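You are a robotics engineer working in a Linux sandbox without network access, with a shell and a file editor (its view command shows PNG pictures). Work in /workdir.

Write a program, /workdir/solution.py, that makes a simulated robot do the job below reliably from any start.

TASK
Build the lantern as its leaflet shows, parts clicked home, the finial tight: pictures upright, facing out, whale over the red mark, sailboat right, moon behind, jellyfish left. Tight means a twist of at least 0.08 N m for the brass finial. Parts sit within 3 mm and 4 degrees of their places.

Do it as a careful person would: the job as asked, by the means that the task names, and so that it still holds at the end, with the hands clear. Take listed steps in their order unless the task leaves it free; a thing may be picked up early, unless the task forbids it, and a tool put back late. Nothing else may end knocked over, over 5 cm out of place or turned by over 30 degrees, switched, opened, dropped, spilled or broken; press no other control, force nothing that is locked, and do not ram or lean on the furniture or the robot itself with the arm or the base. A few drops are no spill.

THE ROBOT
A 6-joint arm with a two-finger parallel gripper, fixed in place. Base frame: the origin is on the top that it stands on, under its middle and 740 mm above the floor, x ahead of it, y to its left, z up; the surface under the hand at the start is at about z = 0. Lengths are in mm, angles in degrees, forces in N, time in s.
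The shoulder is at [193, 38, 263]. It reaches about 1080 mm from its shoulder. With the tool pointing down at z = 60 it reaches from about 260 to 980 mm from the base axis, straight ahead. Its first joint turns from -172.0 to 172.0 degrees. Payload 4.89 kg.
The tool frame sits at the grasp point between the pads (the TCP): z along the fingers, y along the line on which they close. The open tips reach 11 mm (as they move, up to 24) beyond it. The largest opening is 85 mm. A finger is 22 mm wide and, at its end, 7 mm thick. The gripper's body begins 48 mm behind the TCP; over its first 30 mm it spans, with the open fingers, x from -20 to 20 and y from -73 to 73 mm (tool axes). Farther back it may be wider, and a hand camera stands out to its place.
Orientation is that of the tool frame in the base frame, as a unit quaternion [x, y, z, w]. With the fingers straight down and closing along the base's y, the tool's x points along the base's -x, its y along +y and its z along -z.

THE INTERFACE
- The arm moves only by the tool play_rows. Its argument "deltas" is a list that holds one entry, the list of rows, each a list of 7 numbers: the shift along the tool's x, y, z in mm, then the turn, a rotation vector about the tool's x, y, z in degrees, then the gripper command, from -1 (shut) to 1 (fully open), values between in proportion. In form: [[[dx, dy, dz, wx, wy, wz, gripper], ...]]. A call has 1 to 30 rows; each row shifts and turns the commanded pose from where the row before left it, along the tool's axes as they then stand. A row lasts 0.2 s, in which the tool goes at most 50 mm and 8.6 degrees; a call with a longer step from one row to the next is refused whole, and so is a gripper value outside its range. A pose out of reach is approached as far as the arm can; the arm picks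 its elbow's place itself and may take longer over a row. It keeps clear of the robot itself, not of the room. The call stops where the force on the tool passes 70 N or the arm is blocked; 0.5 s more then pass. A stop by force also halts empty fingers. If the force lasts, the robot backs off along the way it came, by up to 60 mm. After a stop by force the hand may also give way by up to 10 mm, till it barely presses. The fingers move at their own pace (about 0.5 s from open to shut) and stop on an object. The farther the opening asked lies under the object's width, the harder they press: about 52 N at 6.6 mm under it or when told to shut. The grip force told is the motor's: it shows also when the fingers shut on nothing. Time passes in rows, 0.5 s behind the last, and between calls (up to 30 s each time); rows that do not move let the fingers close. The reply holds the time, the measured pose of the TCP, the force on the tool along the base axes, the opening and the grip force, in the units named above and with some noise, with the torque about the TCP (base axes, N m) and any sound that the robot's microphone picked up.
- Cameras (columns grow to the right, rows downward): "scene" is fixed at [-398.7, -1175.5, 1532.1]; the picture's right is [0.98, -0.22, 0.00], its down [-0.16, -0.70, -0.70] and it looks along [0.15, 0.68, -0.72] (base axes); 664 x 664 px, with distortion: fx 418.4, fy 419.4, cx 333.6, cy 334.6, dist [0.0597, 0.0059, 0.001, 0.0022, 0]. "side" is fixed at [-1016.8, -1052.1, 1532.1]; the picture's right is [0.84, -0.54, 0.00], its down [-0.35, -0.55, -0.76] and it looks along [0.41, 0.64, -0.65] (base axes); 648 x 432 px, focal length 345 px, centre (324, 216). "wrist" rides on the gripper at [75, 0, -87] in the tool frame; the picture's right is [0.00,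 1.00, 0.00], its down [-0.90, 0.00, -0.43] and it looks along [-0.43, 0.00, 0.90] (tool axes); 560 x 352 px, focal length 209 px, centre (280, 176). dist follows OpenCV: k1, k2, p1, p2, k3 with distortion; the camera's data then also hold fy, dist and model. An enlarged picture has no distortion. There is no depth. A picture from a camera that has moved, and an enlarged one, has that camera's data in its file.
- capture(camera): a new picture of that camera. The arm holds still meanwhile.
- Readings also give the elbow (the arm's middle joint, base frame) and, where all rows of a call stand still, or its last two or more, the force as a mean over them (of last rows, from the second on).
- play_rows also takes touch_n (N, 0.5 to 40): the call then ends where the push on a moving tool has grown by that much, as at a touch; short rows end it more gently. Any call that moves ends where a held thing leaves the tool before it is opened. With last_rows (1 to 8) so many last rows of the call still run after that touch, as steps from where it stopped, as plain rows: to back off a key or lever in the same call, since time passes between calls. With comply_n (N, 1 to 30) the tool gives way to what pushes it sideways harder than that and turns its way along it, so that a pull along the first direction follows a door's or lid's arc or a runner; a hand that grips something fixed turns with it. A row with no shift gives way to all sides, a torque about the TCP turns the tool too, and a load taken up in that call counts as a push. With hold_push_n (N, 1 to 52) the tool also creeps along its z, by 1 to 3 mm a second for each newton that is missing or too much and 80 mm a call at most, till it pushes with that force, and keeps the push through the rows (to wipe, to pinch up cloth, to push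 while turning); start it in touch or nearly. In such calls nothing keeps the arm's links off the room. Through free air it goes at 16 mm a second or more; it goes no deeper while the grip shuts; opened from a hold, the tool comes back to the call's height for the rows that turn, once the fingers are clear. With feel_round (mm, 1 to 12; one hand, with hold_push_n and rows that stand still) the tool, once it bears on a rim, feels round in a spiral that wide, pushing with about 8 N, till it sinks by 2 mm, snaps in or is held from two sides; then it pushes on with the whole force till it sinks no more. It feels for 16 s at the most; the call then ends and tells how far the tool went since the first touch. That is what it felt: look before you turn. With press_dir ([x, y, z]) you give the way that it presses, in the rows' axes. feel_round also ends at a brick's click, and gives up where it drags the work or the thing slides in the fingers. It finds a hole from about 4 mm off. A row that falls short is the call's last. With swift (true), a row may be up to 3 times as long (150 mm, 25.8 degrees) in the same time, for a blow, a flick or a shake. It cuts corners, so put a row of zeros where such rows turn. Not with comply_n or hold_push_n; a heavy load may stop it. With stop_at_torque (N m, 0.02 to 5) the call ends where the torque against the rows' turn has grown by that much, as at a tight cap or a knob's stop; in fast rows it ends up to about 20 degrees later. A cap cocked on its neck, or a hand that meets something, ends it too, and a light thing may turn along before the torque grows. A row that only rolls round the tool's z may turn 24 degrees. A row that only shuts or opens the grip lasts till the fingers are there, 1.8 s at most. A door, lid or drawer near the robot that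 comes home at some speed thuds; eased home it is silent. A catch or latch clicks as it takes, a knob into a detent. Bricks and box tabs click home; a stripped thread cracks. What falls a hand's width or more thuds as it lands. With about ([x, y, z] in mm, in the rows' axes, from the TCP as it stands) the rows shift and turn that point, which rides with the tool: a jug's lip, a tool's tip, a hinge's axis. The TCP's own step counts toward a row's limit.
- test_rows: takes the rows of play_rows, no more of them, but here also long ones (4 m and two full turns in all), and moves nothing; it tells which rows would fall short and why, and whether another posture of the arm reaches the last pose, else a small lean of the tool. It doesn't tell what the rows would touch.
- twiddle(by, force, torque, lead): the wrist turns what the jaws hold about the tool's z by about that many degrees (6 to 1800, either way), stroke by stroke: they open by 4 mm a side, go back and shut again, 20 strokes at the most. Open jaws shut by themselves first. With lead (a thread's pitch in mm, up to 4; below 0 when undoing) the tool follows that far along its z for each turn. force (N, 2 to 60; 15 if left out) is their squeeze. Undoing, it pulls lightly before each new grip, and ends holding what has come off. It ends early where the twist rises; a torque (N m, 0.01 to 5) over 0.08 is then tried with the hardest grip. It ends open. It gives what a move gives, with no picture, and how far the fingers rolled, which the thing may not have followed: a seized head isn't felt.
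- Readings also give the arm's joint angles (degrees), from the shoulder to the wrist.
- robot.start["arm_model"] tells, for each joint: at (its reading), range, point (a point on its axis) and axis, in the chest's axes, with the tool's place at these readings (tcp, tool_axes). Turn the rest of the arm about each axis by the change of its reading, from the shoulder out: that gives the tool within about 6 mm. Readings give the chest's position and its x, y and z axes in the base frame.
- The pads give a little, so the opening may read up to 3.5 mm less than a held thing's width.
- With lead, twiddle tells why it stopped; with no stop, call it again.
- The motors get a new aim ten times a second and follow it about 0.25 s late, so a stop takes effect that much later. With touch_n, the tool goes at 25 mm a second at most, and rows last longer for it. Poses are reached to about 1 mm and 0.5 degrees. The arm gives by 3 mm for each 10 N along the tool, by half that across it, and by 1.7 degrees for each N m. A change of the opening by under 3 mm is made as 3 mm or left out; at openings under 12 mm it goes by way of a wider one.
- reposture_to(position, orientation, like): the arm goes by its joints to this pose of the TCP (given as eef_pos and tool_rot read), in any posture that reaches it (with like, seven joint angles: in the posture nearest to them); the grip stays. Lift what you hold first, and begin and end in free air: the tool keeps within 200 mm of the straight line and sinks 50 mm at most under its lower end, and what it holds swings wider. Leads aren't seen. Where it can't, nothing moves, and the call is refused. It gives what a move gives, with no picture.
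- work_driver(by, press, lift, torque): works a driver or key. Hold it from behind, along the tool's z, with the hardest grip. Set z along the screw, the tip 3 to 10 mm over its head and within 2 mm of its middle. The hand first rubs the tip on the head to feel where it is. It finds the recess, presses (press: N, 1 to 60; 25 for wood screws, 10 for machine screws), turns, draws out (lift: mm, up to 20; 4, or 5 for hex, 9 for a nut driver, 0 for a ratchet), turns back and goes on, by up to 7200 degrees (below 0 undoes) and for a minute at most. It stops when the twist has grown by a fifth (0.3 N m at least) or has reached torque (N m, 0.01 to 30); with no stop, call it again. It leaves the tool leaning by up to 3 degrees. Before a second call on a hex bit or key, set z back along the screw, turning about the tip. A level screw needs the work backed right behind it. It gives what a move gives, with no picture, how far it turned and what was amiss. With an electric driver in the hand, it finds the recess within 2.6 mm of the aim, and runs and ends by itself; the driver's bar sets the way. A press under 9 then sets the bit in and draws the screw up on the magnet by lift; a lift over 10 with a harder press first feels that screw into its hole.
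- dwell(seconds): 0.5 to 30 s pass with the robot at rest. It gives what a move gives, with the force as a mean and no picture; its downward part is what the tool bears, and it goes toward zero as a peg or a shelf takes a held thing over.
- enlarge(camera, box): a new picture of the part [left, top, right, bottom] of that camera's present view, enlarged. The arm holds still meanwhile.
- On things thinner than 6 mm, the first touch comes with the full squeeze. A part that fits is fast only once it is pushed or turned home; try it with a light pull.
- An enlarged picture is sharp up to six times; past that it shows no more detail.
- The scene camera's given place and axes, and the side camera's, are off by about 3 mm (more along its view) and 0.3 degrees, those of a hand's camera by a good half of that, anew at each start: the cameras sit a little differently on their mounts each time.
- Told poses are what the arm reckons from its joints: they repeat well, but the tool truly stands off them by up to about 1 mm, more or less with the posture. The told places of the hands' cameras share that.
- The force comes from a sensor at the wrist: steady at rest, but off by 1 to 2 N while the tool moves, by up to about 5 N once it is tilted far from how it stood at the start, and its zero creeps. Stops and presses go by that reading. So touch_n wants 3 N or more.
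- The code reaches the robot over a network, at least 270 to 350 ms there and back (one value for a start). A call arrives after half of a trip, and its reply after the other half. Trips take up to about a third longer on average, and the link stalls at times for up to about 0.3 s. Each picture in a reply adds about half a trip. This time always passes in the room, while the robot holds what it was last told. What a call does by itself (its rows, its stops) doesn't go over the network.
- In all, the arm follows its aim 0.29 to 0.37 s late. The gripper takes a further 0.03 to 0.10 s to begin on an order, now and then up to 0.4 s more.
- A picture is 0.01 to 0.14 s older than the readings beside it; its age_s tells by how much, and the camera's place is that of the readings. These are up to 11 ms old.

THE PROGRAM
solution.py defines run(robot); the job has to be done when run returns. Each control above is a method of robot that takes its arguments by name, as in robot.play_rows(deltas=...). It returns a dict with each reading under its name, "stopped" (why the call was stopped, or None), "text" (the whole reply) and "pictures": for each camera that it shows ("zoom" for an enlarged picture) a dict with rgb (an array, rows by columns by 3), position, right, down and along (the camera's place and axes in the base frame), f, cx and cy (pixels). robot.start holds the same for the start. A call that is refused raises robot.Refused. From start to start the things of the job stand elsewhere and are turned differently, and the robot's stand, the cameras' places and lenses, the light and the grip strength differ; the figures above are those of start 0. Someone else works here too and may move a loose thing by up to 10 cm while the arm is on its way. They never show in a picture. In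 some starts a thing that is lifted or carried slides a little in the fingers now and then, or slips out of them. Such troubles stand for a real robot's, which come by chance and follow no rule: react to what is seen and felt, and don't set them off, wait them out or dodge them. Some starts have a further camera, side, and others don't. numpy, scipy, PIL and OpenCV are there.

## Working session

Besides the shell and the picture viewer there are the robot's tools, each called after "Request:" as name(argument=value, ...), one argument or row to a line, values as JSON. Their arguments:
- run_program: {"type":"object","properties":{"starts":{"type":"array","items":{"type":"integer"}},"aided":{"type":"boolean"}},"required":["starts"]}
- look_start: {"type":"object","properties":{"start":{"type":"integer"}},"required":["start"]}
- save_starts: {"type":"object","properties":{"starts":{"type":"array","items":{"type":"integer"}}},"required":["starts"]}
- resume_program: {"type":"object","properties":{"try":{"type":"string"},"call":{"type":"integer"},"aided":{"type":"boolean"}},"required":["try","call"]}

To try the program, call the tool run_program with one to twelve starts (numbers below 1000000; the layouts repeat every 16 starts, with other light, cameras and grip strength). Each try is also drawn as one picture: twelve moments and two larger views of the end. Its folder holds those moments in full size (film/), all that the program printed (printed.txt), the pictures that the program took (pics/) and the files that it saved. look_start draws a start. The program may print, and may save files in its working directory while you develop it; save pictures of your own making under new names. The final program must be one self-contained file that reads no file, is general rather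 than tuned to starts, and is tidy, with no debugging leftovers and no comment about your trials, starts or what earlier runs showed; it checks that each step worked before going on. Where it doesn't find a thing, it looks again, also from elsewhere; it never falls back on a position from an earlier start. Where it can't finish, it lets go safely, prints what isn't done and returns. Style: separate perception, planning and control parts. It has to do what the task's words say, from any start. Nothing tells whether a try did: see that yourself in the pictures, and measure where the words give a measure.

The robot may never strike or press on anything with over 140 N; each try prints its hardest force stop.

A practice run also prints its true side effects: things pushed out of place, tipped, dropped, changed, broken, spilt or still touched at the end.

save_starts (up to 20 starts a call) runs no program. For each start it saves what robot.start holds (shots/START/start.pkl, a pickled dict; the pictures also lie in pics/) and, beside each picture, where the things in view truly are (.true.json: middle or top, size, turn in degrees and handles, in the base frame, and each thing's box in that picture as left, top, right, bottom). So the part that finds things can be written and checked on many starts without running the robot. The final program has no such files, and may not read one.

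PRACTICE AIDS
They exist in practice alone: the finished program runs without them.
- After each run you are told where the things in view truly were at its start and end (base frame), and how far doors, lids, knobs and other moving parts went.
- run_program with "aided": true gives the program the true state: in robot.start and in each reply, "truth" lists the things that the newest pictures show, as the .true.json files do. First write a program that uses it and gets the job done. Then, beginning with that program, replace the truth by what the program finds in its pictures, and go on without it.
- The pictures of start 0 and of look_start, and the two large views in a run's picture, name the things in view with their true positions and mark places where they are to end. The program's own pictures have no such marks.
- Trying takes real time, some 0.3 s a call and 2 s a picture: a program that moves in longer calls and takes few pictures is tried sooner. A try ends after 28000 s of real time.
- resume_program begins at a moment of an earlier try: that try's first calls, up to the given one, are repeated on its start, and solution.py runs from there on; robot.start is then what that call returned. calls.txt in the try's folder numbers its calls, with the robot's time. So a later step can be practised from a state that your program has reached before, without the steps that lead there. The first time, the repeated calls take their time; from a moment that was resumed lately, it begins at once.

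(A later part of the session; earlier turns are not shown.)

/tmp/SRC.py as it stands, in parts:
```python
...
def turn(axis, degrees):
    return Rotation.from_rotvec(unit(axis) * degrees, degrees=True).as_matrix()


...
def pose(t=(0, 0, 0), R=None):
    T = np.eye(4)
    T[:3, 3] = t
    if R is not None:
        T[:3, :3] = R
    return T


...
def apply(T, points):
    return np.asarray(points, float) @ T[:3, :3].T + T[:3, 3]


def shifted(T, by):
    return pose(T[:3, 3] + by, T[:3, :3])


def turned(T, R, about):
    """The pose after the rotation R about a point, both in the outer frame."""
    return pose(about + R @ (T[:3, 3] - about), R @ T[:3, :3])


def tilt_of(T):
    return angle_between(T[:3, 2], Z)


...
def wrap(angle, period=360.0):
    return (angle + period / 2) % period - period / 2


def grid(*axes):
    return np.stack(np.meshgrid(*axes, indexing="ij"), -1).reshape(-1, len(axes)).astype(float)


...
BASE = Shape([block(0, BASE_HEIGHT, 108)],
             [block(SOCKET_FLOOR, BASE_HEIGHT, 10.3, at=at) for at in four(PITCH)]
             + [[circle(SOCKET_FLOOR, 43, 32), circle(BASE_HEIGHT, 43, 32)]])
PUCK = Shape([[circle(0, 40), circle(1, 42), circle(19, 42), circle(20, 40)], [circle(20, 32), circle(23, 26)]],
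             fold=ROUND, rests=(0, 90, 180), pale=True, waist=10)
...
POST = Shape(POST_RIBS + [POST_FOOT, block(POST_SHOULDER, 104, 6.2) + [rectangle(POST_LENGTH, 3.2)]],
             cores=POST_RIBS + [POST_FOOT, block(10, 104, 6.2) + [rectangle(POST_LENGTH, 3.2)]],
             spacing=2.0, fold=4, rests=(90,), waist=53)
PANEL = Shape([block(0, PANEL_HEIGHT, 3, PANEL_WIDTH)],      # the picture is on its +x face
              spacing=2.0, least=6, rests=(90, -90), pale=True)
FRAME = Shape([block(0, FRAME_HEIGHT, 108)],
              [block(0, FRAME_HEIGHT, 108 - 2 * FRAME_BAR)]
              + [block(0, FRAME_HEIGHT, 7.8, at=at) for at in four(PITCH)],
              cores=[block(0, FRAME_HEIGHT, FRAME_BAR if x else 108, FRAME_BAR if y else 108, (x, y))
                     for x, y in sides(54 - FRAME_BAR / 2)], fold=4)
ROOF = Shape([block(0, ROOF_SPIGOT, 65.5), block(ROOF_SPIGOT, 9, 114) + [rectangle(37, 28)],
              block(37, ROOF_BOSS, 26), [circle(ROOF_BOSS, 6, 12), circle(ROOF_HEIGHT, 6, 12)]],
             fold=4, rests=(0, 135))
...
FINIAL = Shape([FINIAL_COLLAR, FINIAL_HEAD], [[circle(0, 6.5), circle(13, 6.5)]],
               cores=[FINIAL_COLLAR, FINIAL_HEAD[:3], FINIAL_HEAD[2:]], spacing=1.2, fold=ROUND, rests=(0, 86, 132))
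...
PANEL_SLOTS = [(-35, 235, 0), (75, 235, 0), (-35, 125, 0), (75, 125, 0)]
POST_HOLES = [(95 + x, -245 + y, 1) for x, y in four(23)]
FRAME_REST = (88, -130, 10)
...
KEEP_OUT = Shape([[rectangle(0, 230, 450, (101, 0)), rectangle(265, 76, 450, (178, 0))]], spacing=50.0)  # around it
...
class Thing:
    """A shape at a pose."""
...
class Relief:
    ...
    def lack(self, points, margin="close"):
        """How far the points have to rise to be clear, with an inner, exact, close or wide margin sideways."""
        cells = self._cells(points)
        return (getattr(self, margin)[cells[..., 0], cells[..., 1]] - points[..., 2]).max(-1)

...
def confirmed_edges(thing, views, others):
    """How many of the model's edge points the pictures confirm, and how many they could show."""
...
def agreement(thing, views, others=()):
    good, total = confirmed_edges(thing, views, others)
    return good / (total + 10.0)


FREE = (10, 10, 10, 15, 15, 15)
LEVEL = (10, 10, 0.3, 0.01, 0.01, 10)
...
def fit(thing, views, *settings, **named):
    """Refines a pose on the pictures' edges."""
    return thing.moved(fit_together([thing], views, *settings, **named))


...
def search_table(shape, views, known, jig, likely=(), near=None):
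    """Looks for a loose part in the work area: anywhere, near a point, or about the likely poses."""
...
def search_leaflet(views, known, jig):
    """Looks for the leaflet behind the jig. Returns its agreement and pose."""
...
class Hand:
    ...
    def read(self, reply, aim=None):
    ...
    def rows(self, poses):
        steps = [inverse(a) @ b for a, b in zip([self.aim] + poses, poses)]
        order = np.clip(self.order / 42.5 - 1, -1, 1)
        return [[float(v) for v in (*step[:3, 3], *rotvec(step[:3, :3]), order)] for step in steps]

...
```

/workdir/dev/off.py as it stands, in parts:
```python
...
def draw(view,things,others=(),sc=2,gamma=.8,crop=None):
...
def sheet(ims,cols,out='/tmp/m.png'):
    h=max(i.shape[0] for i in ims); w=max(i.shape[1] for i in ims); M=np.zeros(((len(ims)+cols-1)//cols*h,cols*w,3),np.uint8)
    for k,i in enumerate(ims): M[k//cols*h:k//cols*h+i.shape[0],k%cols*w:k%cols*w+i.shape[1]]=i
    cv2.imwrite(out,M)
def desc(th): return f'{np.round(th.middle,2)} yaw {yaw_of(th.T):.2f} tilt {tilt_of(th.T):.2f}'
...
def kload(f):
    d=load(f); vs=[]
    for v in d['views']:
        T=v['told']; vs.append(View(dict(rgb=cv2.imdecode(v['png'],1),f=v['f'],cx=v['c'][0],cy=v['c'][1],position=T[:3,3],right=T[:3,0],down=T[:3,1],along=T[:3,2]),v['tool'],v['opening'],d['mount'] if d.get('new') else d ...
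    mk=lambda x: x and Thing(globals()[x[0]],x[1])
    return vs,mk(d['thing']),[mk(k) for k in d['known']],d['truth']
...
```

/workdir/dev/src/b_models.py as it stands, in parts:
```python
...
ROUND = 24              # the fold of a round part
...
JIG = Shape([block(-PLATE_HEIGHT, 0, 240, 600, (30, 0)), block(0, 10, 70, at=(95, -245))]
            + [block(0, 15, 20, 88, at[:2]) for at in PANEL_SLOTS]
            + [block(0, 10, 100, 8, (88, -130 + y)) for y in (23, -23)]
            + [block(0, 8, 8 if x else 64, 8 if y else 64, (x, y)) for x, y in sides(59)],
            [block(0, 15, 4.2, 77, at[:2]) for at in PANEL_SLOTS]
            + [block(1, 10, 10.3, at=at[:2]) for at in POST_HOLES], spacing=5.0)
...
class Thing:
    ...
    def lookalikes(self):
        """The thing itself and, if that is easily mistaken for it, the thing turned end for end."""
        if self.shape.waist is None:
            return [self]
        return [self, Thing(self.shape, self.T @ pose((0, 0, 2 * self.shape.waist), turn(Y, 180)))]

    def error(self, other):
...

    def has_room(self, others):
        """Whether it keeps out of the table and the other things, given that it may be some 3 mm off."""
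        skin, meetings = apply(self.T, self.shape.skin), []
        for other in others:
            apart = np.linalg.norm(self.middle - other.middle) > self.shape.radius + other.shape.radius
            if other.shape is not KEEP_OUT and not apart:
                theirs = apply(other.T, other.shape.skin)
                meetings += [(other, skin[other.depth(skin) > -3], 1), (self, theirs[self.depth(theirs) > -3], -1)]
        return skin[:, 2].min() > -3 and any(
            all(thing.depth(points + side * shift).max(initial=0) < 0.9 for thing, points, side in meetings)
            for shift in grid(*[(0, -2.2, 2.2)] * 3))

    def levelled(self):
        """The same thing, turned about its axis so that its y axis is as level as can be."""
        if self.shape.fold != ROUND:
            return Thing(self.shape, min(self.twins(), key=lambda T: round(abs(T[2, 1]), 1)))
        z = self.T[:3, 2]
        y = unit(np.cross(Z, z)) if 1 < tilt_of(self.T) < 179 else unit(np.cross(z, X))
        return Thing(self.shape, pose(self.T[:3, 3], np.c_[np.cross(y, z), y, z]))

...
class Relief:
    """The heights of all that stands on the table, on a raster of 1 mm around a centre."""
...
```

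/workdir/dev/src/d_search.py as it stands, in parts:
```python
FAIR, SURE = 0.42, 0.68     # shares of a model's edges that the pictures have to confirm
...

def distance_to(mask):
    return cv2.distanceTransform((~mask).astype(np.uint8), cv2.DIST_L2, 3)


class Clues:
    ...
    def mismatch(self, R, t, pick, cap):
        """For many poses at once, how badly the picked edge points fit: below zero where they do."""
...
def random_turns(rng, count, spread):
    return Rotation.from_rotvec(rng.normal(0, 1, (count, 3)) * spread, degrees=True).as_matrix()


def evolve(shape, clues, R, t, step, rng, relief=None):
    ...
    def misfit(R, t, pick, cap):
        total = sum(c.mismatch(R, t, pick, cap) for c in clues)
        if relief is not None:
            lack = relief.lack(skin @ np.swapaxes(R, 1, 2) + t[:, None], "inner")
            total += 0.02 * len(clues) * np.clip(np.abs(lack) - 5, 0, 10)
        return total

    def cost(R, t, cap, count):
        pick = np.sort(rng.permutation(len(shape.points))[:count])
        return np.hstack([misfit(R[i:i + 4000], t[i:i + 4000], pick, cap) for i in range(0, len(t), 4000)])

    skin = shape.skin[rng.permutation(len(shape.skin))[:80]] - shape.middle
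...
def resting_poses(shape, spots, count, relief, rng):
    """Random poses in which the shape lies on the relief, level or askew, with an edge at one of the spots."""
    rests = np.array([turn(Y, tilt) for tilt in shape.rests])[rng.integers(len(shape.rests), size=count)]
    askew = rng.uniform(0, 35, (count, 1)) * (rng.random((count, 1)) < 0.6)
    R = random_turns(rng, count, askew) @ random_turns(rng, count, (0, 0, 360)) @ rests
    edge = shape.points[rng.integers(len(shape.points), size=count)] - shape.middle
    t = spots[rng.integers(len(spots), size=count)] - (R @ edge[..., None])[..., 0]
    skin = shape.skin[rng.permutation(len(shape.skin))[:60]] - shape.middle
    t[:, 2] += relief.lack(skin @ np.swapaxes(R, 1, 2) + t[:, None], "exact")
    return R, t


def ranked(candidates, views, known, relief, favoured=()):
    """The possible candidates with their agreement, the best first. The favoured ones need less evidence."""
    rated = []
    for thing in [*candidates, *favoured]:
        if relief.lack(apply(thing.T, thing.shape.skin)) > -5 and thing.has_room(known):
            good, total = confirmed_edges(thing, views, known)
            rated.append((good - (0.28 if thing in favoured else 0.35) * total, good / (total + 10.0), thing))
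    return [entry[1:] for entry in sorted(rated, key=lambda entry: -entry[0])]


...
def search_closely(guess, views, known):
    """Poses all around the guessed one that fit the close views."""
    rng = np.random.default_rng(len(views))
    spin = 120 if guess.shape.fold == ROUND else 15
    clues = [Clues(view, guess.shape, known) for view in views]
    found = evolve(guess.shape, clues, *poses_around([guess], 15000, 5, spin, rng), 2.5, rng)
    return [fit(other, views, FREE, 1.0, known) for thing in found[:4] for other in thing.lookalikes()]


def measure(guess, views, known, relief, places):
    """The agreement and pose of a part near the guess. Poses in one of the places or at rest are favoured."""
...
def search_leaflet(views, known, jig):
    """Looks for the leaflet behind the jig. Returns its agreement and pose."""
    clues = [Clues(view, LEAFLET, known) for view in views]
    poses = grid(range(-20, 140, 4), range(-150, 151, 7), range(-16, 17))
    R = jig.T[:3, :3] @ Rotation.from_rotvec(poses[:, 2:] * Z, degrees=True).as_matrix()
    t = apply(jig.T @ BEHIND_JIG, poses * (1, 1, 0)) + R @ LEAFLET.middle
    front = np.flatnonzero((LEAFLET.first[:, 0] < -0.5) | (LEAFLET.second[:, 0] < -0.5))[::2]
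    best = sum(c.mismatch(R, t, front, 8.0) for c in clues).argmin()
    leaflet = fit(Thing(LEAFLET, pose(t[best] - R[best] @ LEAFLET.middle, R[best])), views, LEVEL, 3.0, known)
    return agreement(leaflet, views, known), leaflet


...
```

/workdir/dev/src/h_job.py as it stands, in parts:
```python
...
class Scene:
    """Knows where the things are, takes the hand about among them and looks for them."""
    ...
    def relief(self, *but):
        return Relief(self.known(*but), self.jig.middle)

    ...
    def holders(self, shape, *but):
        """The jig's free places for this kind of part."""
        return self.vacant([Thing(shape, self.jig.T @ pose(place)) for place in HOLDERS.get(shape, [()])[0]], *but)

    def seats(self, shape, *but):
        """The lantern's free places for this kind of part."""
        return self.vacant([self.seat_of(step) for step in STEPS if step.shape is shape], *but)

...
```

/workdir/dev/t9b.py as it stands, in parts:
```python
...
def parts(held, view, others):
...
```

Request:
run_program(
  starts=[100,101,102,103,104,105,106,107],
  aided=true,
)

```text
start 100: the program ran to its end; ended at 1111 s after 475 calls; force stops 0; side effects: none; picture: runs/019_start100/film.png
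truly, at the start (base frame, mm): whale panel middle [200.0, -255.0, 53.0], turned -90.0 degrees; sailboat panel middle [310.0, -365.0, 53.0], turned -90.0 degrees; moon panel middle [200.0, -365.0, 53.0], turned -90.0 degrees; jellyfish panel middle [310.0, -255.0, 53.0], turned -90.0 degrees; lantern top frame middle [323.0, -620.0, 24.0], turned -90.0 degrees; led puck middle [149.0, -299.0, 21.0], turned -125.0 degrees; grooved post middle [307.0, -712.0, 63.0], turned -90.0 degrees; grooved post middle [307.0, -758.0, 63.0], turned -90.0 degrees; grooved post middle [353.0, -712.0, 63.0], turned -90.0 degrees; grooved post middle [353.0, -758.0, 63.0], turned -90.0 degrees; lantern roof middle [186.0, -787.0, 40.0], turned 106.0 degrees; brass finial middle [113.0, -666.0, 9.0], turned -143.0 degrees; lantern leaflet middle [529.0, -590.0, 133.0], turned -82.0 degrees; slotted jig plate middle [265.0, -490.0, 12.0], turned -90.0 degrees; lantern base middle [235.0, -490.0, 18.0], turned -90.0 degrees
truly, at the end (base frame, mm): whale panel middle [194.0, -489.0, 71.0], turned -91.0 degrees; sailboat panel middle [234.0, -531.0, 71.0], turned -1.0 degrees; moon panel middle [276.0, -490.0, 71.0], turned 89.0 degrees; jellyfish panel middle [235.0, -449.0, 71.0], turned 179.0 degrees; lantern top frame middle [235.0, -490.0, 121.0], turned -91.0 degrees; led puck middle [235.0, -490.0, 28.0], turned -127.0 degrees; grooved post middle [195.0, -448.0, 70.0], turned -91.0 degrees; grooved post middle [193.0, -530.0, 70.0], turned -91.0 degrees; grooved post middle [277.0, -450.0, 70.0], turned -91.0 degrees; grooved post middle [275.0, -532.0, 70.0], turned -91.0 degrees; lantern roof middle [235.0, -490.0, 149.0], turned 89.0 degrees; brass finial middle [235.0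, -490.0, 181.0], turned -52.0 degrees; lantern base middle [235.0, -490.0, 18.0], turned -91.0 degrees; slotted jig plate middle [265.0, -490.0, 12.0], turned -90.0 degrees; lantern leaflet middle [529.0, -590.0, 133.0], turned -82.0 degrees
The lantern is built.

start 101: the program ran to its end; ended at 1062 s after 463 calls; force stops 0; side effects: none; picture: runs/019_start101/film.png
truly, at the start (base frame, mm): whale panel middle [200.0, -255.0, 53.0], turned -90.0 degrees; sailboat panel middle [310.0, -365.0, 53.0], turned -90.0 degrees; moon panel middle [200.0, -365.0, 53.0], turned -90.0 degrees; jellyfish panel middle [310.0, -255.0, 53.0], turned -90.0 degrees; lantern top frame middle [323.0, -620.0, 24.0], turned -90.0 degrees; led puck middle [139.0, -370.0, 19.0], turned 92.0 degrees; grooved post middle [307.0, -712.0, 63.0], turned -90.0 degrees; grooved post middle [307.0, -758.0, 63.0], turned -90.0 degrees; grooved post middle [353.0, -712.0, 63.0], turned -90.0 degrees; grooved post middle [353.0, -758.0, 63.0], turned -90.0 degrees; lantern roof middle [193.0, -780.0, 40.0], turned -40.0 degrees; brass finial middle [165.0, -588.0, 21.0], turned -105.0 degrees; lantern leaflet middle [513.0, -439.0, 133.0], turned -87.0 degrees; slotted jig plate middle [265.0, -490.0, 12.0], turned -90.0 degrees; lantern base middle [235.0, -490.0, 18.0], turned -90.0 degrees
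truly, at the end (base frame, mm): whale panel middle [194.0, -489.0, 71.0], turned -91.0 degrees; sailboat panel middle [234.0, -531.0, 71.0], turned -2.0 degrees; moon panel middle [276.0, -491.0, 71.0], turned 89.0 degrees; jellyfish panel middle [236.0, -449.0, 71.0], turned 179.0 degrees; lantern top frame middle [235.0, -490.0, 121.0], turned -91.0 degrees; led puck middle [235.0, -490.0, 28.0], turned 90.0 degrees; grooved post middle [195.0, -448.0, 70.0], turned -92.0 degrees; grooved post middle [193.0, -530.0, 70.0], turned -92.0 degrees; grooved post middle [277.0, -450.0, 70.0], turned -91.0 degrees; grooved post middle [275.0, -532.0, 70.0], turned -91.0 degrees; lantern roof middle [235.0, -490.0, 149.0], turned -1.0 degrees; brass finial middle [235.0, -490.0, 181.0], turned -105.0 degrees; lantern base middle [235.0, -490.0, 18.0], turned -91.0 degrees; slotted jig plate middle [265.0, -490.0, 12.0], turned -90.0 degrees; lantern leaflet middle [513.0, -439.0, 133.0], turned -87.0 degrees
The lantern is built.

start 102: the program ran to its end; ended at 1081 s after 459 calls; force stops 0; side effects: none; picture: runs/019_start102/film.png
truly, at the start (base frame, mm): whale panel middle [200.0, -255.0, 53.0], turned -90.0 degrees; sailboat panel middle [310.0, -365.0, 53.0], turned -90.0 degrees; moon panel middle [200.0, -365.0, 53.0], turned -90.0 degrees; jellyfish panel middle [310.0, -255.0, 53.0], turned -90.0 degrees; lantern top frame middle [323.0, -620.0, 24.0], turned -90.0 degrees; led puck middle [225.0, -605.0, 21.0], turned -90.0 degrees; grooved post middle [307.0, -712.0, 63.0], turned -90.0 degrees; grooved post middle [307.0, -758.0, 63.0], turned -90.0 degrees; grooved post middle [353.0, -712.0, 63.0], turned -90.0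 degrees; grooved post middle [353.0, -758.0, 63.0], turned -90.0 degrees; lantern roof middle [205.0, -779.0, 40.0], turned -38.0 degrees; brass finial middle [97.0, -585.0, 9.0], turned -176.0 degrees
truly, at the end (base frame, mm): whale panel middle [194.0, -489.0, 71.0], turned -91.0 degrees; sailboat panel middle [234.0, -531.0, 71.0], turned -2.0 degrees; lantern top frame middle [235.0, -490.0, 121.0], turned -91.0 degrees; led puck middle [235.0, -490.0, 28.0], turned -91.0 degrees; grooved post middle [195.0, -448.0, 70.0], turned -91.0 degrees; grooved post middle [193.0, -530.0, 70.0], turned -91.0 degrees; grooved post middle [277.0, -450.0, 70.0], turned -91.0 degrees; grooved post middle [275.0, -532.0, 70.0], turned -91.0 degrees; lantern roof middle [235.0, -490.0, 149.0], turned -1.0 degrees; brass finial middle [235.0, -490.0, 181.0], turned -20.0 degrees; lantern base middle [235.0, -490.0, 18.0], turned -91.0 degrees; slotted jig plate middle [265.0, -490.0, 12.0], turned -90.0 degrees; lantern leaflet middle [557.0, -449.0, 133.0], turned -88.0 degrees
The lantern is built.

start 103: the program ran to its end; ended at 1125 s after 479 calls; force stops 0; side effects: none; picture: runs/019_start103/film.png
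truly, at the start (base frame, mm): whale panel middle [200.0, -255.0, 53.0], turned -90.0 degrees; sailboat panel middle [310.0, -365.0, 53.0], turned -90.0 degrees; moon panel middle [200.0, -365.0, 53.0], turned -90.0 degrees; jellyfish panel middle [310.0, -255.0, 53.0], turned -90.0 degrees; lantern top frame middle [323.0, -620.0, 24.0], turned -90.0 degrees; led puck middle [137.0, -470.0, 18.0], turned -165.0 degrees; grooved post middle [307.0, -712.0, 63.0], turned -90.0 degrees; grooved post middle [307.0, -758.0, 63.0], turned -90.0 degrees; grooved post middle [353.0, -712.0, 63.0], turned -90.0 degrees; grooved post middle [353.0, -758.0, 63.0], turned -90.0 degrees; lantern roof middle [182.0, -803.0, 38.0], turned -36.0 degrees; brass finial middle [109.0, -582.0, 9.0], turned -18.0 degrees; lantern base middle [235.0, -490.0, 18.0], turned -90.0 degrees; slotted jig plate middle [265.0, -490.0, 12.0], turned -90.0 degrees; lantern leaflet middle [537.0, -489.0, 133.0], turned -94.0 degrees
truly, at the end (base frame, mm): whale panel middle [195.0, -489.0, 71.0], turned -90.0 degrees; sailboat panel middle [236.0, -531.0, 71.0], turned 0.0 degrees; moon panel middle [277.0, -489.0, 71.0], turned 90.0 degrees; jellyfish panel middle [236.0, -448.0, 71.0], turned -180.0 degrees; lantern top frame middle [236.0, -489.0, 121.0], turned -89.0 degrees; led puck middle [236.0, -489.0, 28.0], turned -166.0 degrees; grooved post middle [194.0, -448.0, 70.0], turned -90.0 degrees; grooved post middle [195.0, -530.0, 70.0], turned -90.0 degrees; grooved post middle [276.0, -448.0, 70.0], turned -90.0 degrees; grooved post middle [277.0, -530.0, 70.0], turned -90.0 degrees; lantern roof middle [236.0, -489.0, 149.0], turned 1.0 degrees; brass finial middle [236.0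, -489.0, 181.0], turned 145.0 degrees; lantern base middle [236.0, -489.0, 18.0], turned -90.0 degrees; slotted jig plate middle [265.0, -490.0, 12.0], turned -90.0 degrees; lantern leaflet middle [537.0, -489.0, 133.0], turned -94.0 degrees
The lantern is built.

start 104: the program ran to its end; ended at 960 s after 424 calls; force stops 0; side effects: none; picture: runs/019_start104/film.png
truly, at the start (base frame, mm): whale panel middle [200.0, -255.0, 53.0], turned -90.0 degrees; sailboat panel middle [310.0, -365.0, 53.0], turned -90.0 degrees; moon panel middle [200.0, -365.0, 53.0], turned -90.0 degrees; jellyfish panel middle [310.0, -255.0, 53.0], turned -90.0 degrees; lantern top frame middle [323.0, -620.0, 24.0], turned -90.0 degrees; led puck middle [150.0, -638.0, 21.0], turned -102.0 degrees; grooved post middle [307.0, -712.0, 63.0], turned -90.0 degrees; grooved post middle [307.0, -758.0, 63.0], turned -90.0 degrees; grooved post middle [353.0, -712.0, 63.0], turned -90.0 degrees; grooved post middle [353.0, -758.0, 63.0], turned -90.0 degrees; lantern roof middle [207.0, -769.0, 40.0], turned 97.0 degrees; brass finial middle [224.0, -669.0, 21.0], turned -152.0 degrees; lantern base middle [235.0, -490.0, 18.0], turned -90.0 degrees; slotted jig plate middle [265.0, -490.0, 12.0], turned -90.0 degrees
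truly, at the end (base frame, mm): whale panel middle [194.0, -488.0, 71.0], turned -92.0 degrees; sailboat panel middle [234.0, -531.0, 71.0], turned -2.0 degrees; moon panel middle [276.0, -491.0, 71.0], turned 89.0 degrees; jellyfish panel middle [237.0, -449.0, 71.0], turned 179.0 degrees; lantern top frame middle [235.0, -490.0, 121.0], turned -91.0 degrees; led puck middle [235.0, -490.0, 28.0], turned -103.0 degrees; grooved post middle [195.0, -448.0, 70.0], turned -91.0 degrees; grooved post middle [193.0, -530.0, 70.0], turned -91.0 degrees; grooved post middle [277.0, -450.0, 70.0], turned -91.0 degrees; grooved post middle [275.0, -532.0, 70.0], turned -91.0 degrees; lantern roof middle [235.0, -490.0, 149.0], turned 89.0 degrees; brass finial middle [235.0, -490.0, 181.0], turned -151.0 degrees; lantern base middle [235.0, -490.0, 18.0], turned -91.0 degrees; slotted jig plate middle [265.0, -490.0, 12.0], turned -90.0 degrees; lantern leaflet middle [563.0, -478.0, 133.0], turned -89.0 degrees
The lantern is built.

start 105: the program ran to its end; ended at 1041 s after 451 calls; force stops 0; side effects: none; picture: runs/019_start105/film.png
truly, at the start (base frame, mm): whale panel middle [200.0, -255.0, 53.0], turned -90.0 degrees; sailboat panel middle [310.0, -365.0, 53.0], turned -90.0 degrees; moon panel middle [200.0, -365.0, 53.0], turned -90.0 degrees; jellyfish panel middle [310.0, -255.0, 53.0], turned -90.0 degrees; lantern top frame middle [323.0, -620.0, 24.0], turned -90.0 degrees; led puck middle [225.0, -605.0, 21.0], turned -90.0 degrees; grooved post middle [307.0, -712.0, 63.0], turned -90.0 degrees; grooved post middle [307.0, -758.0, 63.0], turned -90.0 degrees; grooved post middle [353.0, -712.0, 63.0], turned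 -90.0 degrees; grooved post middle [353.0, -758.0, 63.0], turned -90.0 degrees; lantern roof middle [140.0, -802.0, 38.0], turned -105.0 degrees; brass finial middle [175.0, -579.0, 21.0], turned -29.0 degrees; lantern base middle [235.0, -490.0, 18.0], turned -90.0 degrees; slotted jig plate middle [265.0, -490.0, 12.0], turned -90.0 degrees
truly, at the end (base frame, mm): whale panel middle [193.0, -489.0, 71.0], turned -91.0 degrees; sailboat panel middle [234.0, -531.0, 71.0], turned -1.0 degrees; moon panel middle [276.0, -490.0, 71.0], turned 89.0 degrees; jellyfish panel middle [235.0, -449.0, 71.0], turned 179.0 degrees; lantern top frame middle [234.0, -489.0, 121.0], turned -90.0 degrees; led puck middle [235.0, -489.0, 29.0], turned -91.0 degrees; grooved post middle [194.0, -448.0, 70.0], turned -91.0 degrees; grooved post middle [193.0, -530.0, 70.0], turned -91.0 degrees; grooved post middle [276.0, -449.0, 70.0], turned -91.0 degrees; grooved post middle [275.0, -531.0, 70.0], turned -91.0 degrees; lantern roof middle [234.0, -489.0, 149.0], turned -90.0 degrees; brass finial middle [234.0, -489.0, 181.0], turned -24.0 degrees; lantern base middle [235.0, -489.0, 18.0], turned -91.0 degrees; slotted jig plate middle [265.0, -490.0, 12.0], turned -90.0 degrees; lantern leaflet middle [511.0, -537.0, 133.0], turned -89.0 degrees
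The lantern is built.

start 106: the program did not end by itself; ended at 35 s after 19 calls; force stops 0; side effects: none; picture: runs/019_start106/film.png
truly, at the start (base frame, mm): whale panel middle [200.0, -255.0, 53.0], turned -90.0 degrees; sailboat panel middle [310.0, -365.0, 53.0], turned -90.0 degrees; moon panel middle [200.0, -365.0, 53.0], turned -90.0 degrees; jellyfish panel middle [310.0, -255.0, 53.0], turned -90.0 degrees; lantern top frame middle [323.0, -620.0, 24.0], turned -90.0 degrees; led puck middle [223.0, -591.0, 21.0], turned -170.0 degrees; grooved post middle [307.0, -712.0, 63.0], turned -90.0 degrees; grooved post middle [307.0, -758.0, 63.0], turned -90.0 degrees; grooved post middle [353.0, -712.0, 63.0], turned -90.0 degrees; grooved post middle [353.0, -758.0, 63.0], turned -90.0 degrees; lantern roof middle [187.0, -692.0, 40.0], turned 0.0 degrees; brass finial middle [167.0, -605.0, 21.0], turned -90.0 degrees; lantern base middle [235.0, -490.0, 18.0], turned -90.0 degrees; slotted jig plate middle [265.0, -490.0, 12.0], turned -90.0 degrees
truly, at the end (base frame, mm): whale panel middle [200.0, -255.0, 53.0], turned -90.0 degrees; sailboat panel middle [310.0, -365.0, 53.0], turned -90.0 degrees; moon panel middle [200.0, -365.0, 53.0], turned -90.0 degrees; jellyfish panel middle [310.0, -255.0, 53.0], turned -90.0 degrees; lantern top frame middle [323.0, -620.0, 24.0], turned -90.0 degrees; led puck middle [223.0, -591.0, 21.0], turned -170.0 degrees; grooved post middle [307.0, -712.0, 63.0], turned -90.0 degrees; grooved post middle [307.0, -758.0, 63.0], turned -90.0 degrees; grooved post middle [353.0, -712.0, 63.0], turned -90.0 degrees; grooved post middle [353.0, -758.0, 63.0], turned -90.0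 degrees; lantern roof middle [187.0, -692.0, 40.0], turned 0.0 degrees; brass finial middle [167.0, -605.0, 21.0], turned -90.0 degrees; lantern base middle [235.0, -490.0, 18.0], turned -90.0 degrees; slotted jig plate middle [265.0, -490.0, 12.0], turned -90.0 degrees; lantern leaflet middle [521.0, -460.0, 133.0], turned -88.0 degrees

start 107: the program ran to its end; ended at 1067 s after 476 calls; force stops 0; side effects: none; picture: runs/019_start107/film.png
truly, at the start (base frame, mm): whale panel middle [200.0, -255.0, 53.0], turned -90.0 degrees; sailboat panel middle [310.0, -365.0, 53.0], turned -90.0 degrees; moon panel middle [200.0, -365.0, 53.0], turned -90.0 degrees; jellyfish panel middle [310.0, -255.0, 53.0], turned -90.0 degrees; lantern top frame middle [323.0, -620.0, 24.0], turned -90.0 degrees; led puck middle [229.0, -659.0, 21.0], turned 165.0 degrees; grooved post middle [307.0, -712.0, 63.0], turned -90.0 degrees; grooved post middle [307.0, -758.0, 63.0], turned -90.0 degrees; grooved post middle [353.0, -712.0, 63.0], turned -90.0 degrees; grooved post middle [353.0, -758.0, 63.0], turned -90.0 degrees; lantern roof middle [191.0, -796.0, 39.0], turned 142.0 degrees; brass finial middle [127.0, -642.0, 11.0], turned 81.0 degrees; lantern base middle [235.0, -490.0, 18.0], turned -90.0 degrees; slotted jig plate middle [265.0, -490.0, 12.0], turned -90.0 degrees
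truly, at the end (base frame, mm): whale panel middle [194.0, -489.0, 71.0], turned -91.0 degrees; sailboat panel middle [234.0, -531.0, 71.0], turned -1.0 degrees; moon panel middle [276.0, -491.0, 71.0], turned 89.0 degrees; jellyfish panel middle [236.0, -449.0, 71.0], turned 179.0 degrees; lantern top frame middle [235.0, -490.0, 121.0], turned -91.0 degrees; led puck middle [235.0, -490.0, 28.0], turned 164.0 degrees; grooved post middle [195.0, -448.0, 70.0], turned -91.0 degrees; grooved post middle [193.0, -530.0, 70.0], turned -91.0 degrees; grooved post middle [277.0, -450.0, 70.0], turned -91.0 degrees; grooved post middle [275.0, -532.0, 70.0], turned -91.0 degrees; lantern roof middle [235.0, -490.0, 149.0], turned 179.0 degrees; brass finial middle [235.0, -490.0, 181.0], turned 37.0 degrees; lantern base middle [235.0, -490.0, 18.0], turned -91.0 degrees; slotted jig plate middle [265.0, -490.0, 12.0], turned -90.0 degrees; lantern leaflet middle [523.0, -504.0, 133.0], turned -93.0 degrees
The lantern is built.
```

```bash
cd /workdir; ls runs/019_start106; cat runs/019_start106/printed.txt | tail -20; tail -12 runs/019_start106/log.txt | cut -c1-200; tail -8 runs/019_start106/calls.txt | cut -c1-200
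```

```text
calls.txt
film
film.png
k001_calibrate.pkl
k002_survey.pkl
log.txt
pics
printed.txt
solution.py
      . 14.80 <219.3 -490.9 164.1 lean0 roll93> (-0.49 0.18 0.26) F [-0.1, -1.1, 0.0] T [0.14, -0.01, 0.01] o 85.20  
      .  pic (1.38 -1.50 0.05)
      . 21.30 <253.3 -491.6 163.5 lean0 roll-83> (-0.37 -0.49 -0.34) F [-1.0, -0.5, -0.6] T [0.05, -0.12, 0.0] o 85.20  
      .  pic (0.23 0.13 0.35)
   truth lantern base [235.0, -490.0, 18.0] -90.00 0 # 1
mount (75.59 0.22 -87.24) (-0.09 -0.04 0.13) 0.82
      . 25.30 <196.3 -491.2 249.8 lean0 roll-90> (-0.43 -0.15 -0.20) F [-0.6, -0.4, -0.7] T [0.07, -0.1, 0.0] o 85.20  
      .  pic (0.13 0.53 -0.05)
      . 29.20 <196.6 -321.4 250.0 lean0 roll-89> (-0.30 -0.34 0.00) F [0.1, -1.0, -0.6] T [0.15, -0.01, 0.0] o 85.20  
      .  pic (0.33 0.23 -0.25)
      . 34.30 <216.9 -750.7 249.5 lean0 roll-88> (0.42 0.37 -0.50) F [-0.6, -0.1, -0.2] T [0.01, -0.08, 0.0] o 85.20  
      .  pic (0.23 0.03 0.15)
12 25.3 s play_rows
13 25.7 s capture
14 26.2 s test_rows
15 29.2 s play_rows
16 29.5 s capture
17 30.1 s test_rows
18 34.3 s play_rows
19 34.7 s capture
```

```bash
cd /workdir; for s in 100 101 102 103 104 105 107; do echo == $s; grep -v '^      \.' runs/019_start$s/log.txt | grep -E 'TROUBLE|DROP|drag|far pic|make room|^search|twiddle' | cut -c1-150; done
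```

```text
== 100
twiddle 600.00 
twiddle 600.00 
twiddle 600.00 
twiddle 343.00 the twist at the wrist rose to the torque asked for
twiddle 1.00 the twist at the wrist rose to the torque asked for
== 101
twiddle 600.00 
twiddle 600.00 
twiddle 600.00 
twiddle 341.00 the twist at the wrist rose to the torque asked for
twiddle 1.00 the twist at the wrist rose to the torque asked for
== 102
twiddle 600.00 
twiddle 600.00 
twiddle 600.00 
twiddle 342.00 the twist at the wrist rose to the torque asked for
twiddle 1.00 the twist at the wrist rose to the torque asked for
== 103
twiddle 600.00 
twiddle 600.00 
twiddle 600.00 
twiddle 342.00 the twist at the wrist rose to the torque asked for
twiddle 1.00 the twist at the wrist rose to the torque asked for
== 104
twiddle 600.00 
twiddle 600.00 
twiddle 600.00 
twiddle 346.00 the twist at the wrist rose to the torque asked for
twiddle 1.00 the twist at the wrist rose to the torque asked for
== 105
twiddle 600.00 
twiddle 600.00 
twiddle 600.00 
twiddle 341.00 the twist at the wrist rose to the torque asked for
twiddle 1.00 the twist at the wrist rose to the torque asked for
== 107
twiddle 600.00 
twiddle 600.00 
twiddle 600.00 
twiddle 339.00 the twist at the wrist rose to the torque asked for
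twiddle 1.00 the twist at the wrist rose to the torque asked for
```

```bash
cd /workdir/dev; free -m; cat /sys/fs/cgroup/memory.max /sys/fs/cgroup/memory.events /sys/fs/cgroup/memory.peak 2>/dev/null; dmesg 2>/dev/null | tail -5; cat > t22.py <<'E'
exec(open('/workdir/dev/off.py').read())
import resource
mem=lambda: resource.getrusage(resource.RUSAGE_SELF).ru_maxrss//1024
print('import',mem())
vs,jig,_,tr=kload('../runs/019_start106/k002_survey.pkl')
known=[jig,Thing(BASE,jig.T),Thing(FRAME,jig.T@pose(FRAME_REST))]+[Thing(POST,jig.T@pose(a)) for a in POST_HOLES]+[Thing(PANEL,jig.T@pose(a)) for a in PANEL_SLOTS]
t0=time.time(); sc,l=search_leaflet(vs,known,jig); print(sc,desc(l),mem(),time.time()-t0)
known.append(Thing(KEEP_OUT,l.T))
for sh in (ROOF,FINIAL,PUCK):
    t0=time.time(); r=search_table(sh,vs,known,jig); known.append(r[0][1]); print(r[0][0],desc(r[0][1]),mem(),time.time()-t0)
E
python3 t22.py
```

```text
               total        used        free      shared  buff/cache   available
Mem:            3984         282        3786          13          79        3701
Swap:              0           0           0
import 89
0.8458498023715415 [ 522.01 -458.73  132.47] yaw 2.32 tilt 0.00 1042 3.865327835083008
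0.8042704626334519 [ 186.77 -691.96   40.42] yaw -179.78 tilt 0.00 1042 7.398362159729004
0.6561679790026247 [ 165.87 -603.83   23.64] yaw 91.80 tilt 13.40 1042 3.870250940322876
0.5999219614452923 [ 222.61 -590.39   19.48] yaw -108.12 tilt 172.98 1042 6.73311710357666
```

```bash
cd /workdir/dev; cat > sub.py <<'E'
def sub(f,a,b,n=1):
    f='/workdir/dev/src/'+f
    s=open(f).read(); assert s.count(a)>=1,(f,a); assert n==0 or s.count(a)==n,(f,a,s.count(a)); open(f,'w').write(s.replace(a,b))
E
python3 - <<'E'
exec(open('sub.py').read())
f='d_search.py'
sub(f,'''def distance_to(mask):
''','''def in_batches(function, R, t, *settings):
    """Calls a function of many poses on a few of them at a time, to spare memory."""
    return np.hstack([function(R[i:i + 500], t[i:i + 500], *settings) for i in range(0, len(t), 500)])


def distance_to(mask):
''')
sub(f,'''        pick = np.sort(rng.permutation(len(shape.points))[:count])
        return np.hstack([misfit(R[i:i + 4000], t[i:i + 4000], pick, cap) for i in range(0, len(t), 4000)])
''','''        return in_batches(misfit, R, t, np.sort(rng.permutation(len(shape.points))[:count]), cap)
''')
sub(f,'''    t[:, 2] += relief.lack(skin @ np.swapaxes(R, 1, 2) + t[:, None], "exact")
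''','''    t[:, 2] += in_batches(lambda R, t: relief.lack(skin @ np.swapaxes(R, 1, 2) + t[:, None], "exact"), R, t)
''')
sub(f,"best = sum(c.mismatch(R, t, front, 8.0) for c in clues).argmin()","best = sum(in_batches(c.mismatch, R, t, front, 8.0) for c in clues).argmin()")
E
python3 t22.py; cat t18.py
```

```text
import 90
0.8458498023715415 [ 522.01 -458.73  132.47] yaw 2.32 tilt 0.00 154 2.3014135360717773
0.8042704626334519 [ 186.77 -691.96   40.42] yaw -179.78 tilt 0.00 245 5.565912961959839
0.6561679790026247 [ 165.87 -603.83   23.64] yaw 91.80 tilt 13.40 245 2.9088077545166016
0.5999219614452923 [ 222.61 -590.39   19.48] yaw -108.12 tilt 172.98 245 4.914215326309204
# offline coverage of the planner for parts that fell near their way
exec(open('/workdir/dev/off.py').read())
import collections
exec(open('/workdir/dev/world.py').read())
def settle(shape,relief,xy,R,rng):
    skin=shape.skin-shape.middle
    def z(R,xy): return relief.lack(skin@np.swapaxes(R,-1,-2)+np.concatenate([xy,0*xy[...,:1]],-1)[...,None,:],'exact')
    best=z(R,xy)
    for it in range(60):
        s=6*0.95**it; Rs=random_turns(rng,40,(s,s,s*.2))@R; xs=xy+rng.normal(0,s*.15,(40,2)); zs=z(Rs,xs)+0.3*np.linalg.norm(xs-xy,axis=1); k=zs.argmin()
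        if zs[k]<best: R,xy,best=Rs[k],xs[k],z(Rs[k],xs[k])
    return Thing(shape,pose(np.r_[xy,best]-R@shape.middle,R))
def case(name,seed):
    rng=np.random.default_rng(seed)
    nm=name if name not in('post','panel') else rng.choice([s.name for s in STEPS if name in s.name])
    layout=int(rng.integers(16)); scene,step=world(nm,layout); jig,P=nominal()
    home=P[nm].middle if nm in P else np.array(layout_truth(layout)[{'finial':'brass finial','LED puck':'led puck','roof':'lantern roof'}[nm]]['centre'])
    relief=Relief(list(scene.parts.values()),jig.middle)
    while True:
        f=0 if rng.random()<.35 else rng.random(); a=rng.uniform(0,6.28); yaw=rng.uniform(0,360); r=rng.uniform(20,80)
        if f==0 and step.shape is PANEL: side=rng.integers(2); a=side*np.pi+rng.normal(0,.2); r=rng.uniform(45,65); yaw=180*side+rng.normal(0,12)
        xy=(home+f*(scene.seat_of(step).middle-home))[:2]+r*np.array([np.cos(a),np.sin(a)])
        R=turn(Z,yaw)@turn(Y,rng.choice(step.shape.rests if step.shape is not ROOF else (0,)))
        part=settle(step.shape,relief,xy,R,rng)
        if part.middle[2]<62 and apply(part.T,step.shape.corners)[:,0].max()<450 and part.has_room(scene.known()): return scene,step,part
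if __name__=='__main__':
    name=sys.argv[1]; C=collections.Counter(); worst=0; bad=[]
    for seed in (range(int(sys.argv[2]),int(sys.argv[3])) if sys.argv[2]!='only' else map(int,sys.argv[3:])):
        scene,step,part=case(name,seed)
        t0=time.time(); chain=simulate(scene,step,part); worst=max(worst,time.time()-t0); C[chain]+=1
        if chain.endswith('X'): print(seed,step.name,np.round(part.middle),'axis',part.T[:3,2].round(2),'y',part.T[:3,1].round(2),chain,flush=True); bad.append(seed)
    print(dict(C.most_common()),'failed',len(bad),*bad,'worst time',round(worst))
```

```bash
cd /workdir/dev; python3 - <<'E'
exec(open('sub.py').read())
f='b_models.py'
s=open('src/'+f).read()
a=s.index('    def has_room(self, others):'); b=s.index('    def levelled(self):')
s=s[:a]+'''    def intrusion(self, others):
        """How deep it reaches into the table or the other things; infinite if it can't be 3 mm off and have room."""
        def depth(shift):
            inside = [thing.depth(points + side * shift).max(initial=0) for thing, points, side in meetings]
            return max([0.0, -skin[:, 2].min() - shift[2]] + inside)

        skin, meetings = apply(self.T, self.shape.skin), []
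        for other in others:
            apart = np.linalg.norm(self.middle - other.middle) > self.shape.radius + other.shape.radius
            if other.shape is not KEEP_OUT and not apart:
                theirs = apply(other.T, other.shape.skin)
                meetings += [(other, skin[other.depth(skin) > -3], 1), (self, theirs[self.depth(theirs) > -3], -1)]
        return depth(0 * Z) if any(depth(shift) < 0.9 for shift in grid(*[(0, -2.2, 2.2)] * 3)) else np.inf

'''+s[b:]
open('src/'+f,'w').write(s)
sub('d_search.py','''        if relief.lack(apply(thing.T, thing.shape.skin)) > -5 and thing.has_room(known):
            good, total = confirmed_edges(thing, views, known)
            rated.append((good - (0.28 if thing in favoured else 0.35) * total, good / (total + 10.0), thing))
''','''        doubt = (0.28 if thing in favoured else 0.35) + 0.12 * max(0.0, thing.intrusion(known) - 1.2)
        if np.isfinite(doubt) and relief.lack(apply(thing.T, thing.shape.skin)) > -5:
            good, total = confirmed_edges(thing, views, known)
            rated.append((good - doubt * total, good / (total + 10.0), thing))
''')
E
grep -l has_room *.py src/*; sed -i 's/part.has_room(scene.known())/np.isfinite(part.intrusion(scene.known()))/' t18.py
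cat > t23.py <<'E'
# examine regression: python3 t23.py tag runs...
exec(open('/workdir/dev/off.py').read())
key={PUCK:'puck',POST:'post',PANEL:'panel',FRAME:'frame',ROOF:'roof',FINIAL:'finial'}
rng=np.random.default_rng(0); rows=[]
for f in sorted(sum([glob.glob(f'../runs/{p}/k*_examine_{sys.argv[1]}*.pkl') for p in sys.argv[2:]],[])):
    vs,part,known,tr=kload(f)
    ts=[t for t in tr or [] if key[part.shape] in t['name'] and 'jig' not in t['name']]
    if not ts: continue
    t=min(ts,key=lambda t:np.linalg.norm(part.middle-t['centre']))
    if np.linalg.norm(part.middle-t['centre'])>15: continue
    jig=[k for k in known if k.shape is JIG][0]; relief=Relief(known,jig.middle)
    sc=Scene(None); sc.parts={str(i):k for i,k in enumerate(known)}; sc.parts['jig']=jig
    for n,sh in (('base',BASE),('top frame',FRAME),('roof',ROOF)):
        for k in known:
            if k.shape is sh: sc.parts[n]=k
    places=sc.holders(part.shape)+sc.seats(part.shape)
    out=''
    for g in part.lookalikes():
        g=Thing(g.shape,shifted(turned(g.T,random_turns(rng,1,4)[0],g.middle),rng.normal(0,1,3)))
        s,p=measure(g,vs,known,relief,places)
        e=np.linalg.norm(p.middle-t['centre']); dt=tilt_of(p.T)-t['tilt']
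        if part.shape in (PANEL,FRAME): dt=wrap(dt,180) if abs(wrap(dt,180))<abs(wrap(tilt_of(p.T)+t['tilt'],180)) else wrap(tilt_of(p.T)+t['tilt'],180)
        bad=e>3 or abs(dt)>4 or s<FAIR+.05; rows.append((s,e,dt))
        if bad: out+=f' | {s:.2f} e{e:.1f} dt{dt:.0f} (true tilt {t["tilt"]})'
    if out: print(f[8:],out,flush=True)
r=np.array(rows); print(len(r),'score pct',np.percentile(r[:,0],[0,5,50]).round(2),'err',np.percentile(r[:,1],[50,95,100]).round(1),'tilt',np.percentile(abs(r[:,2]),[50,95,100]).round(1))
E
(python3 t23.py LED '01[6-9]_*' > /tmp/a.txt 2>&1 &) ; python3 t23.py finial '01[6-9]_*'; sleep 20; cat /tmp/a.txt
```

```text
t16.py
t18.py
018_start18/k101_examine_finial.pkl  | 0.35 e2.9 dt132 (true tilt 0)
56 score pct [0.35 0.75 0.83] err [0.9 1.4 2.9] tilt [  0.    1.2 132. ]
```

```bash
cd /workdir/dev; sleep 30; cat /tmp/a.txt; grep -B1 -A3 '# 101$' ../runs/018_start18/log.txt | cut -c1-200; grep -h 'examine finial' ../runs/01[6-9]*/log.txt | awk '{print $3}' | sort -n | head -8 | tr '\n' ' '; cat > t24.py <<'E'
exec(open('/workdir/dev/off.py').read())
vs,part,known,tr=kload(sys.argv[1])
t=[t for t in tr if 'finial' in t['name']][0]; print(t,desc(part))
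p=Thing(FINIAL,pose(np.array(t['centre'])-FINIAL.middle)); p=fit(p,vs,LEVEL,2.0,known); print(desc(p),agreement(p,vs,known))
sheet([draw(v,[q],known,sc=1.5) for q in (part,p) for v in vs],2)
E
python3 t24.py ../runs/018_start18/k101_examine_finial.pkl
```

```text
examine finial 0.35 [197.6 -649.0 18.7 y142.1 t132.0] guess [197.3 -652.0 17.5 y-90.3 t125.4]
   truth brass finial [196.0, -650.0, 21.0] -93.00 0 # 101
      . 1620.30 <174.3 -723.0 264.9 lean0 roll-91> (0.79 0.19 -0.10) F [0.1, 0.6, 0.0] T [-0.08, 0.02, -0.02] o 85.00  
      .  pic (0.02 0.32 0.05)
      . 1623.90 <301.4 -649.7 265.0 lean0 roll-81> (0.39 -0.13 0.00) F [-0.3, 0.5, 0.1] T [-0.06, -0.04, 0.01] o 85.00  
0.35 0.46 0.74 0.75 0.75 0.76 0.76 0.77 {'name': 'brass finial', 'centre': [196.0, -650.0, 21.0], 'size': [22.0, 22.0, 24.0], 'yaw': -93.0, 'tilt': 0, 'foot_top_z': [9.0, 33.0]} [ 197.61 -648.99   18.67] yaw 142.13 tilt 132.00
[ 195.44 -649.41   21.2 ] yaw 1.50 tilt 0.00 0.728
```

View /tmp/m.png

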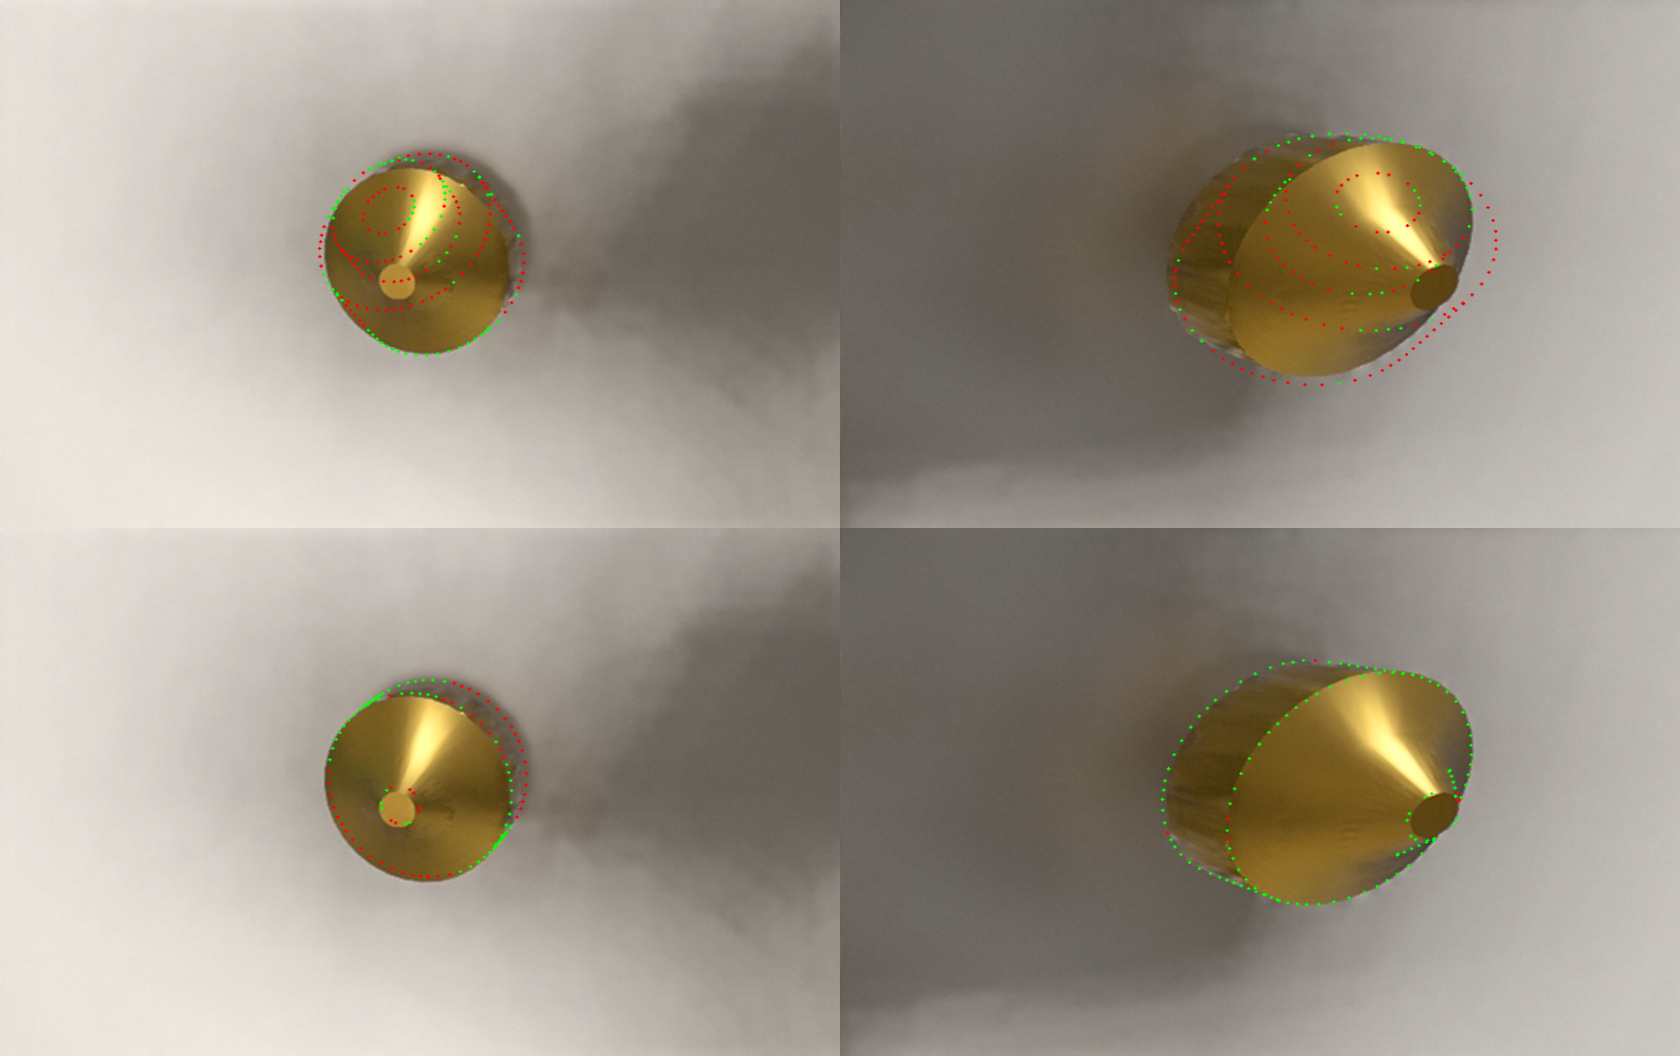

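```bash
cat /tmp/a.txt; ps aux | grep t23 | head -3
```

```text
agent     6295  0.0  0.0   4320  2672 ?        S    22:30   0:00 grep t23
```

```bash
cd /workdir/dev; cat /tmp/a.txt; python3 - <<'E'
exec(open('sub.py').read())
sub('b_models.py','''        """The thing itself and, if that is easily mistaken for it, the thing turned end for end."""
        if self.shape.waist is None:
            return [self]
        return [self, Thing(self.shape, self.T @ pose((0, 0, 2 * self.shape.waist), turn(Y, 180)))]
''','''        """The thing itself and the poses that are easily mistaken for it: end for end, or upright if it is round."""
        poses = [self.T]
        if self.shape.waist is not None:
            poses.append(self.T @ pose((0, 0, 2 * self.shape.waist), turn(Y, 180)))
        if self.shape.fold == ROUND and 8 < tilt_of(self.T) < 170:
            poses.append(pose(self.middle - self.shape.middle))
        return [Thing(self.shape, T) for T in poses]
''')
sub('d_search.py','''    return [fit(other, views, FREE, 1.0, known) for thing in found[:4] for other in thing.lookalikes()]
''','''    return ([fit(thing, views, FREE, 1.0, known) for thing in found]
            + [fit(other, views, FREE, 2.0, known) for thing in found[:2] for other in thing.lookalikes()[1:]])
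''')
E
python3 t23.py finial '018_start18' '019_start10[0237]'; cat /tmp/a.txt
```

```text
36 score pct [0.7  0.74 0.83] err [0.9 1.2 1.5] tilt [0.  1.3 1.6]
136 score pct [0.56 0.66 0.78] err [0.7 1.5 2.4] tilt [0.  0.8 2.4]
```

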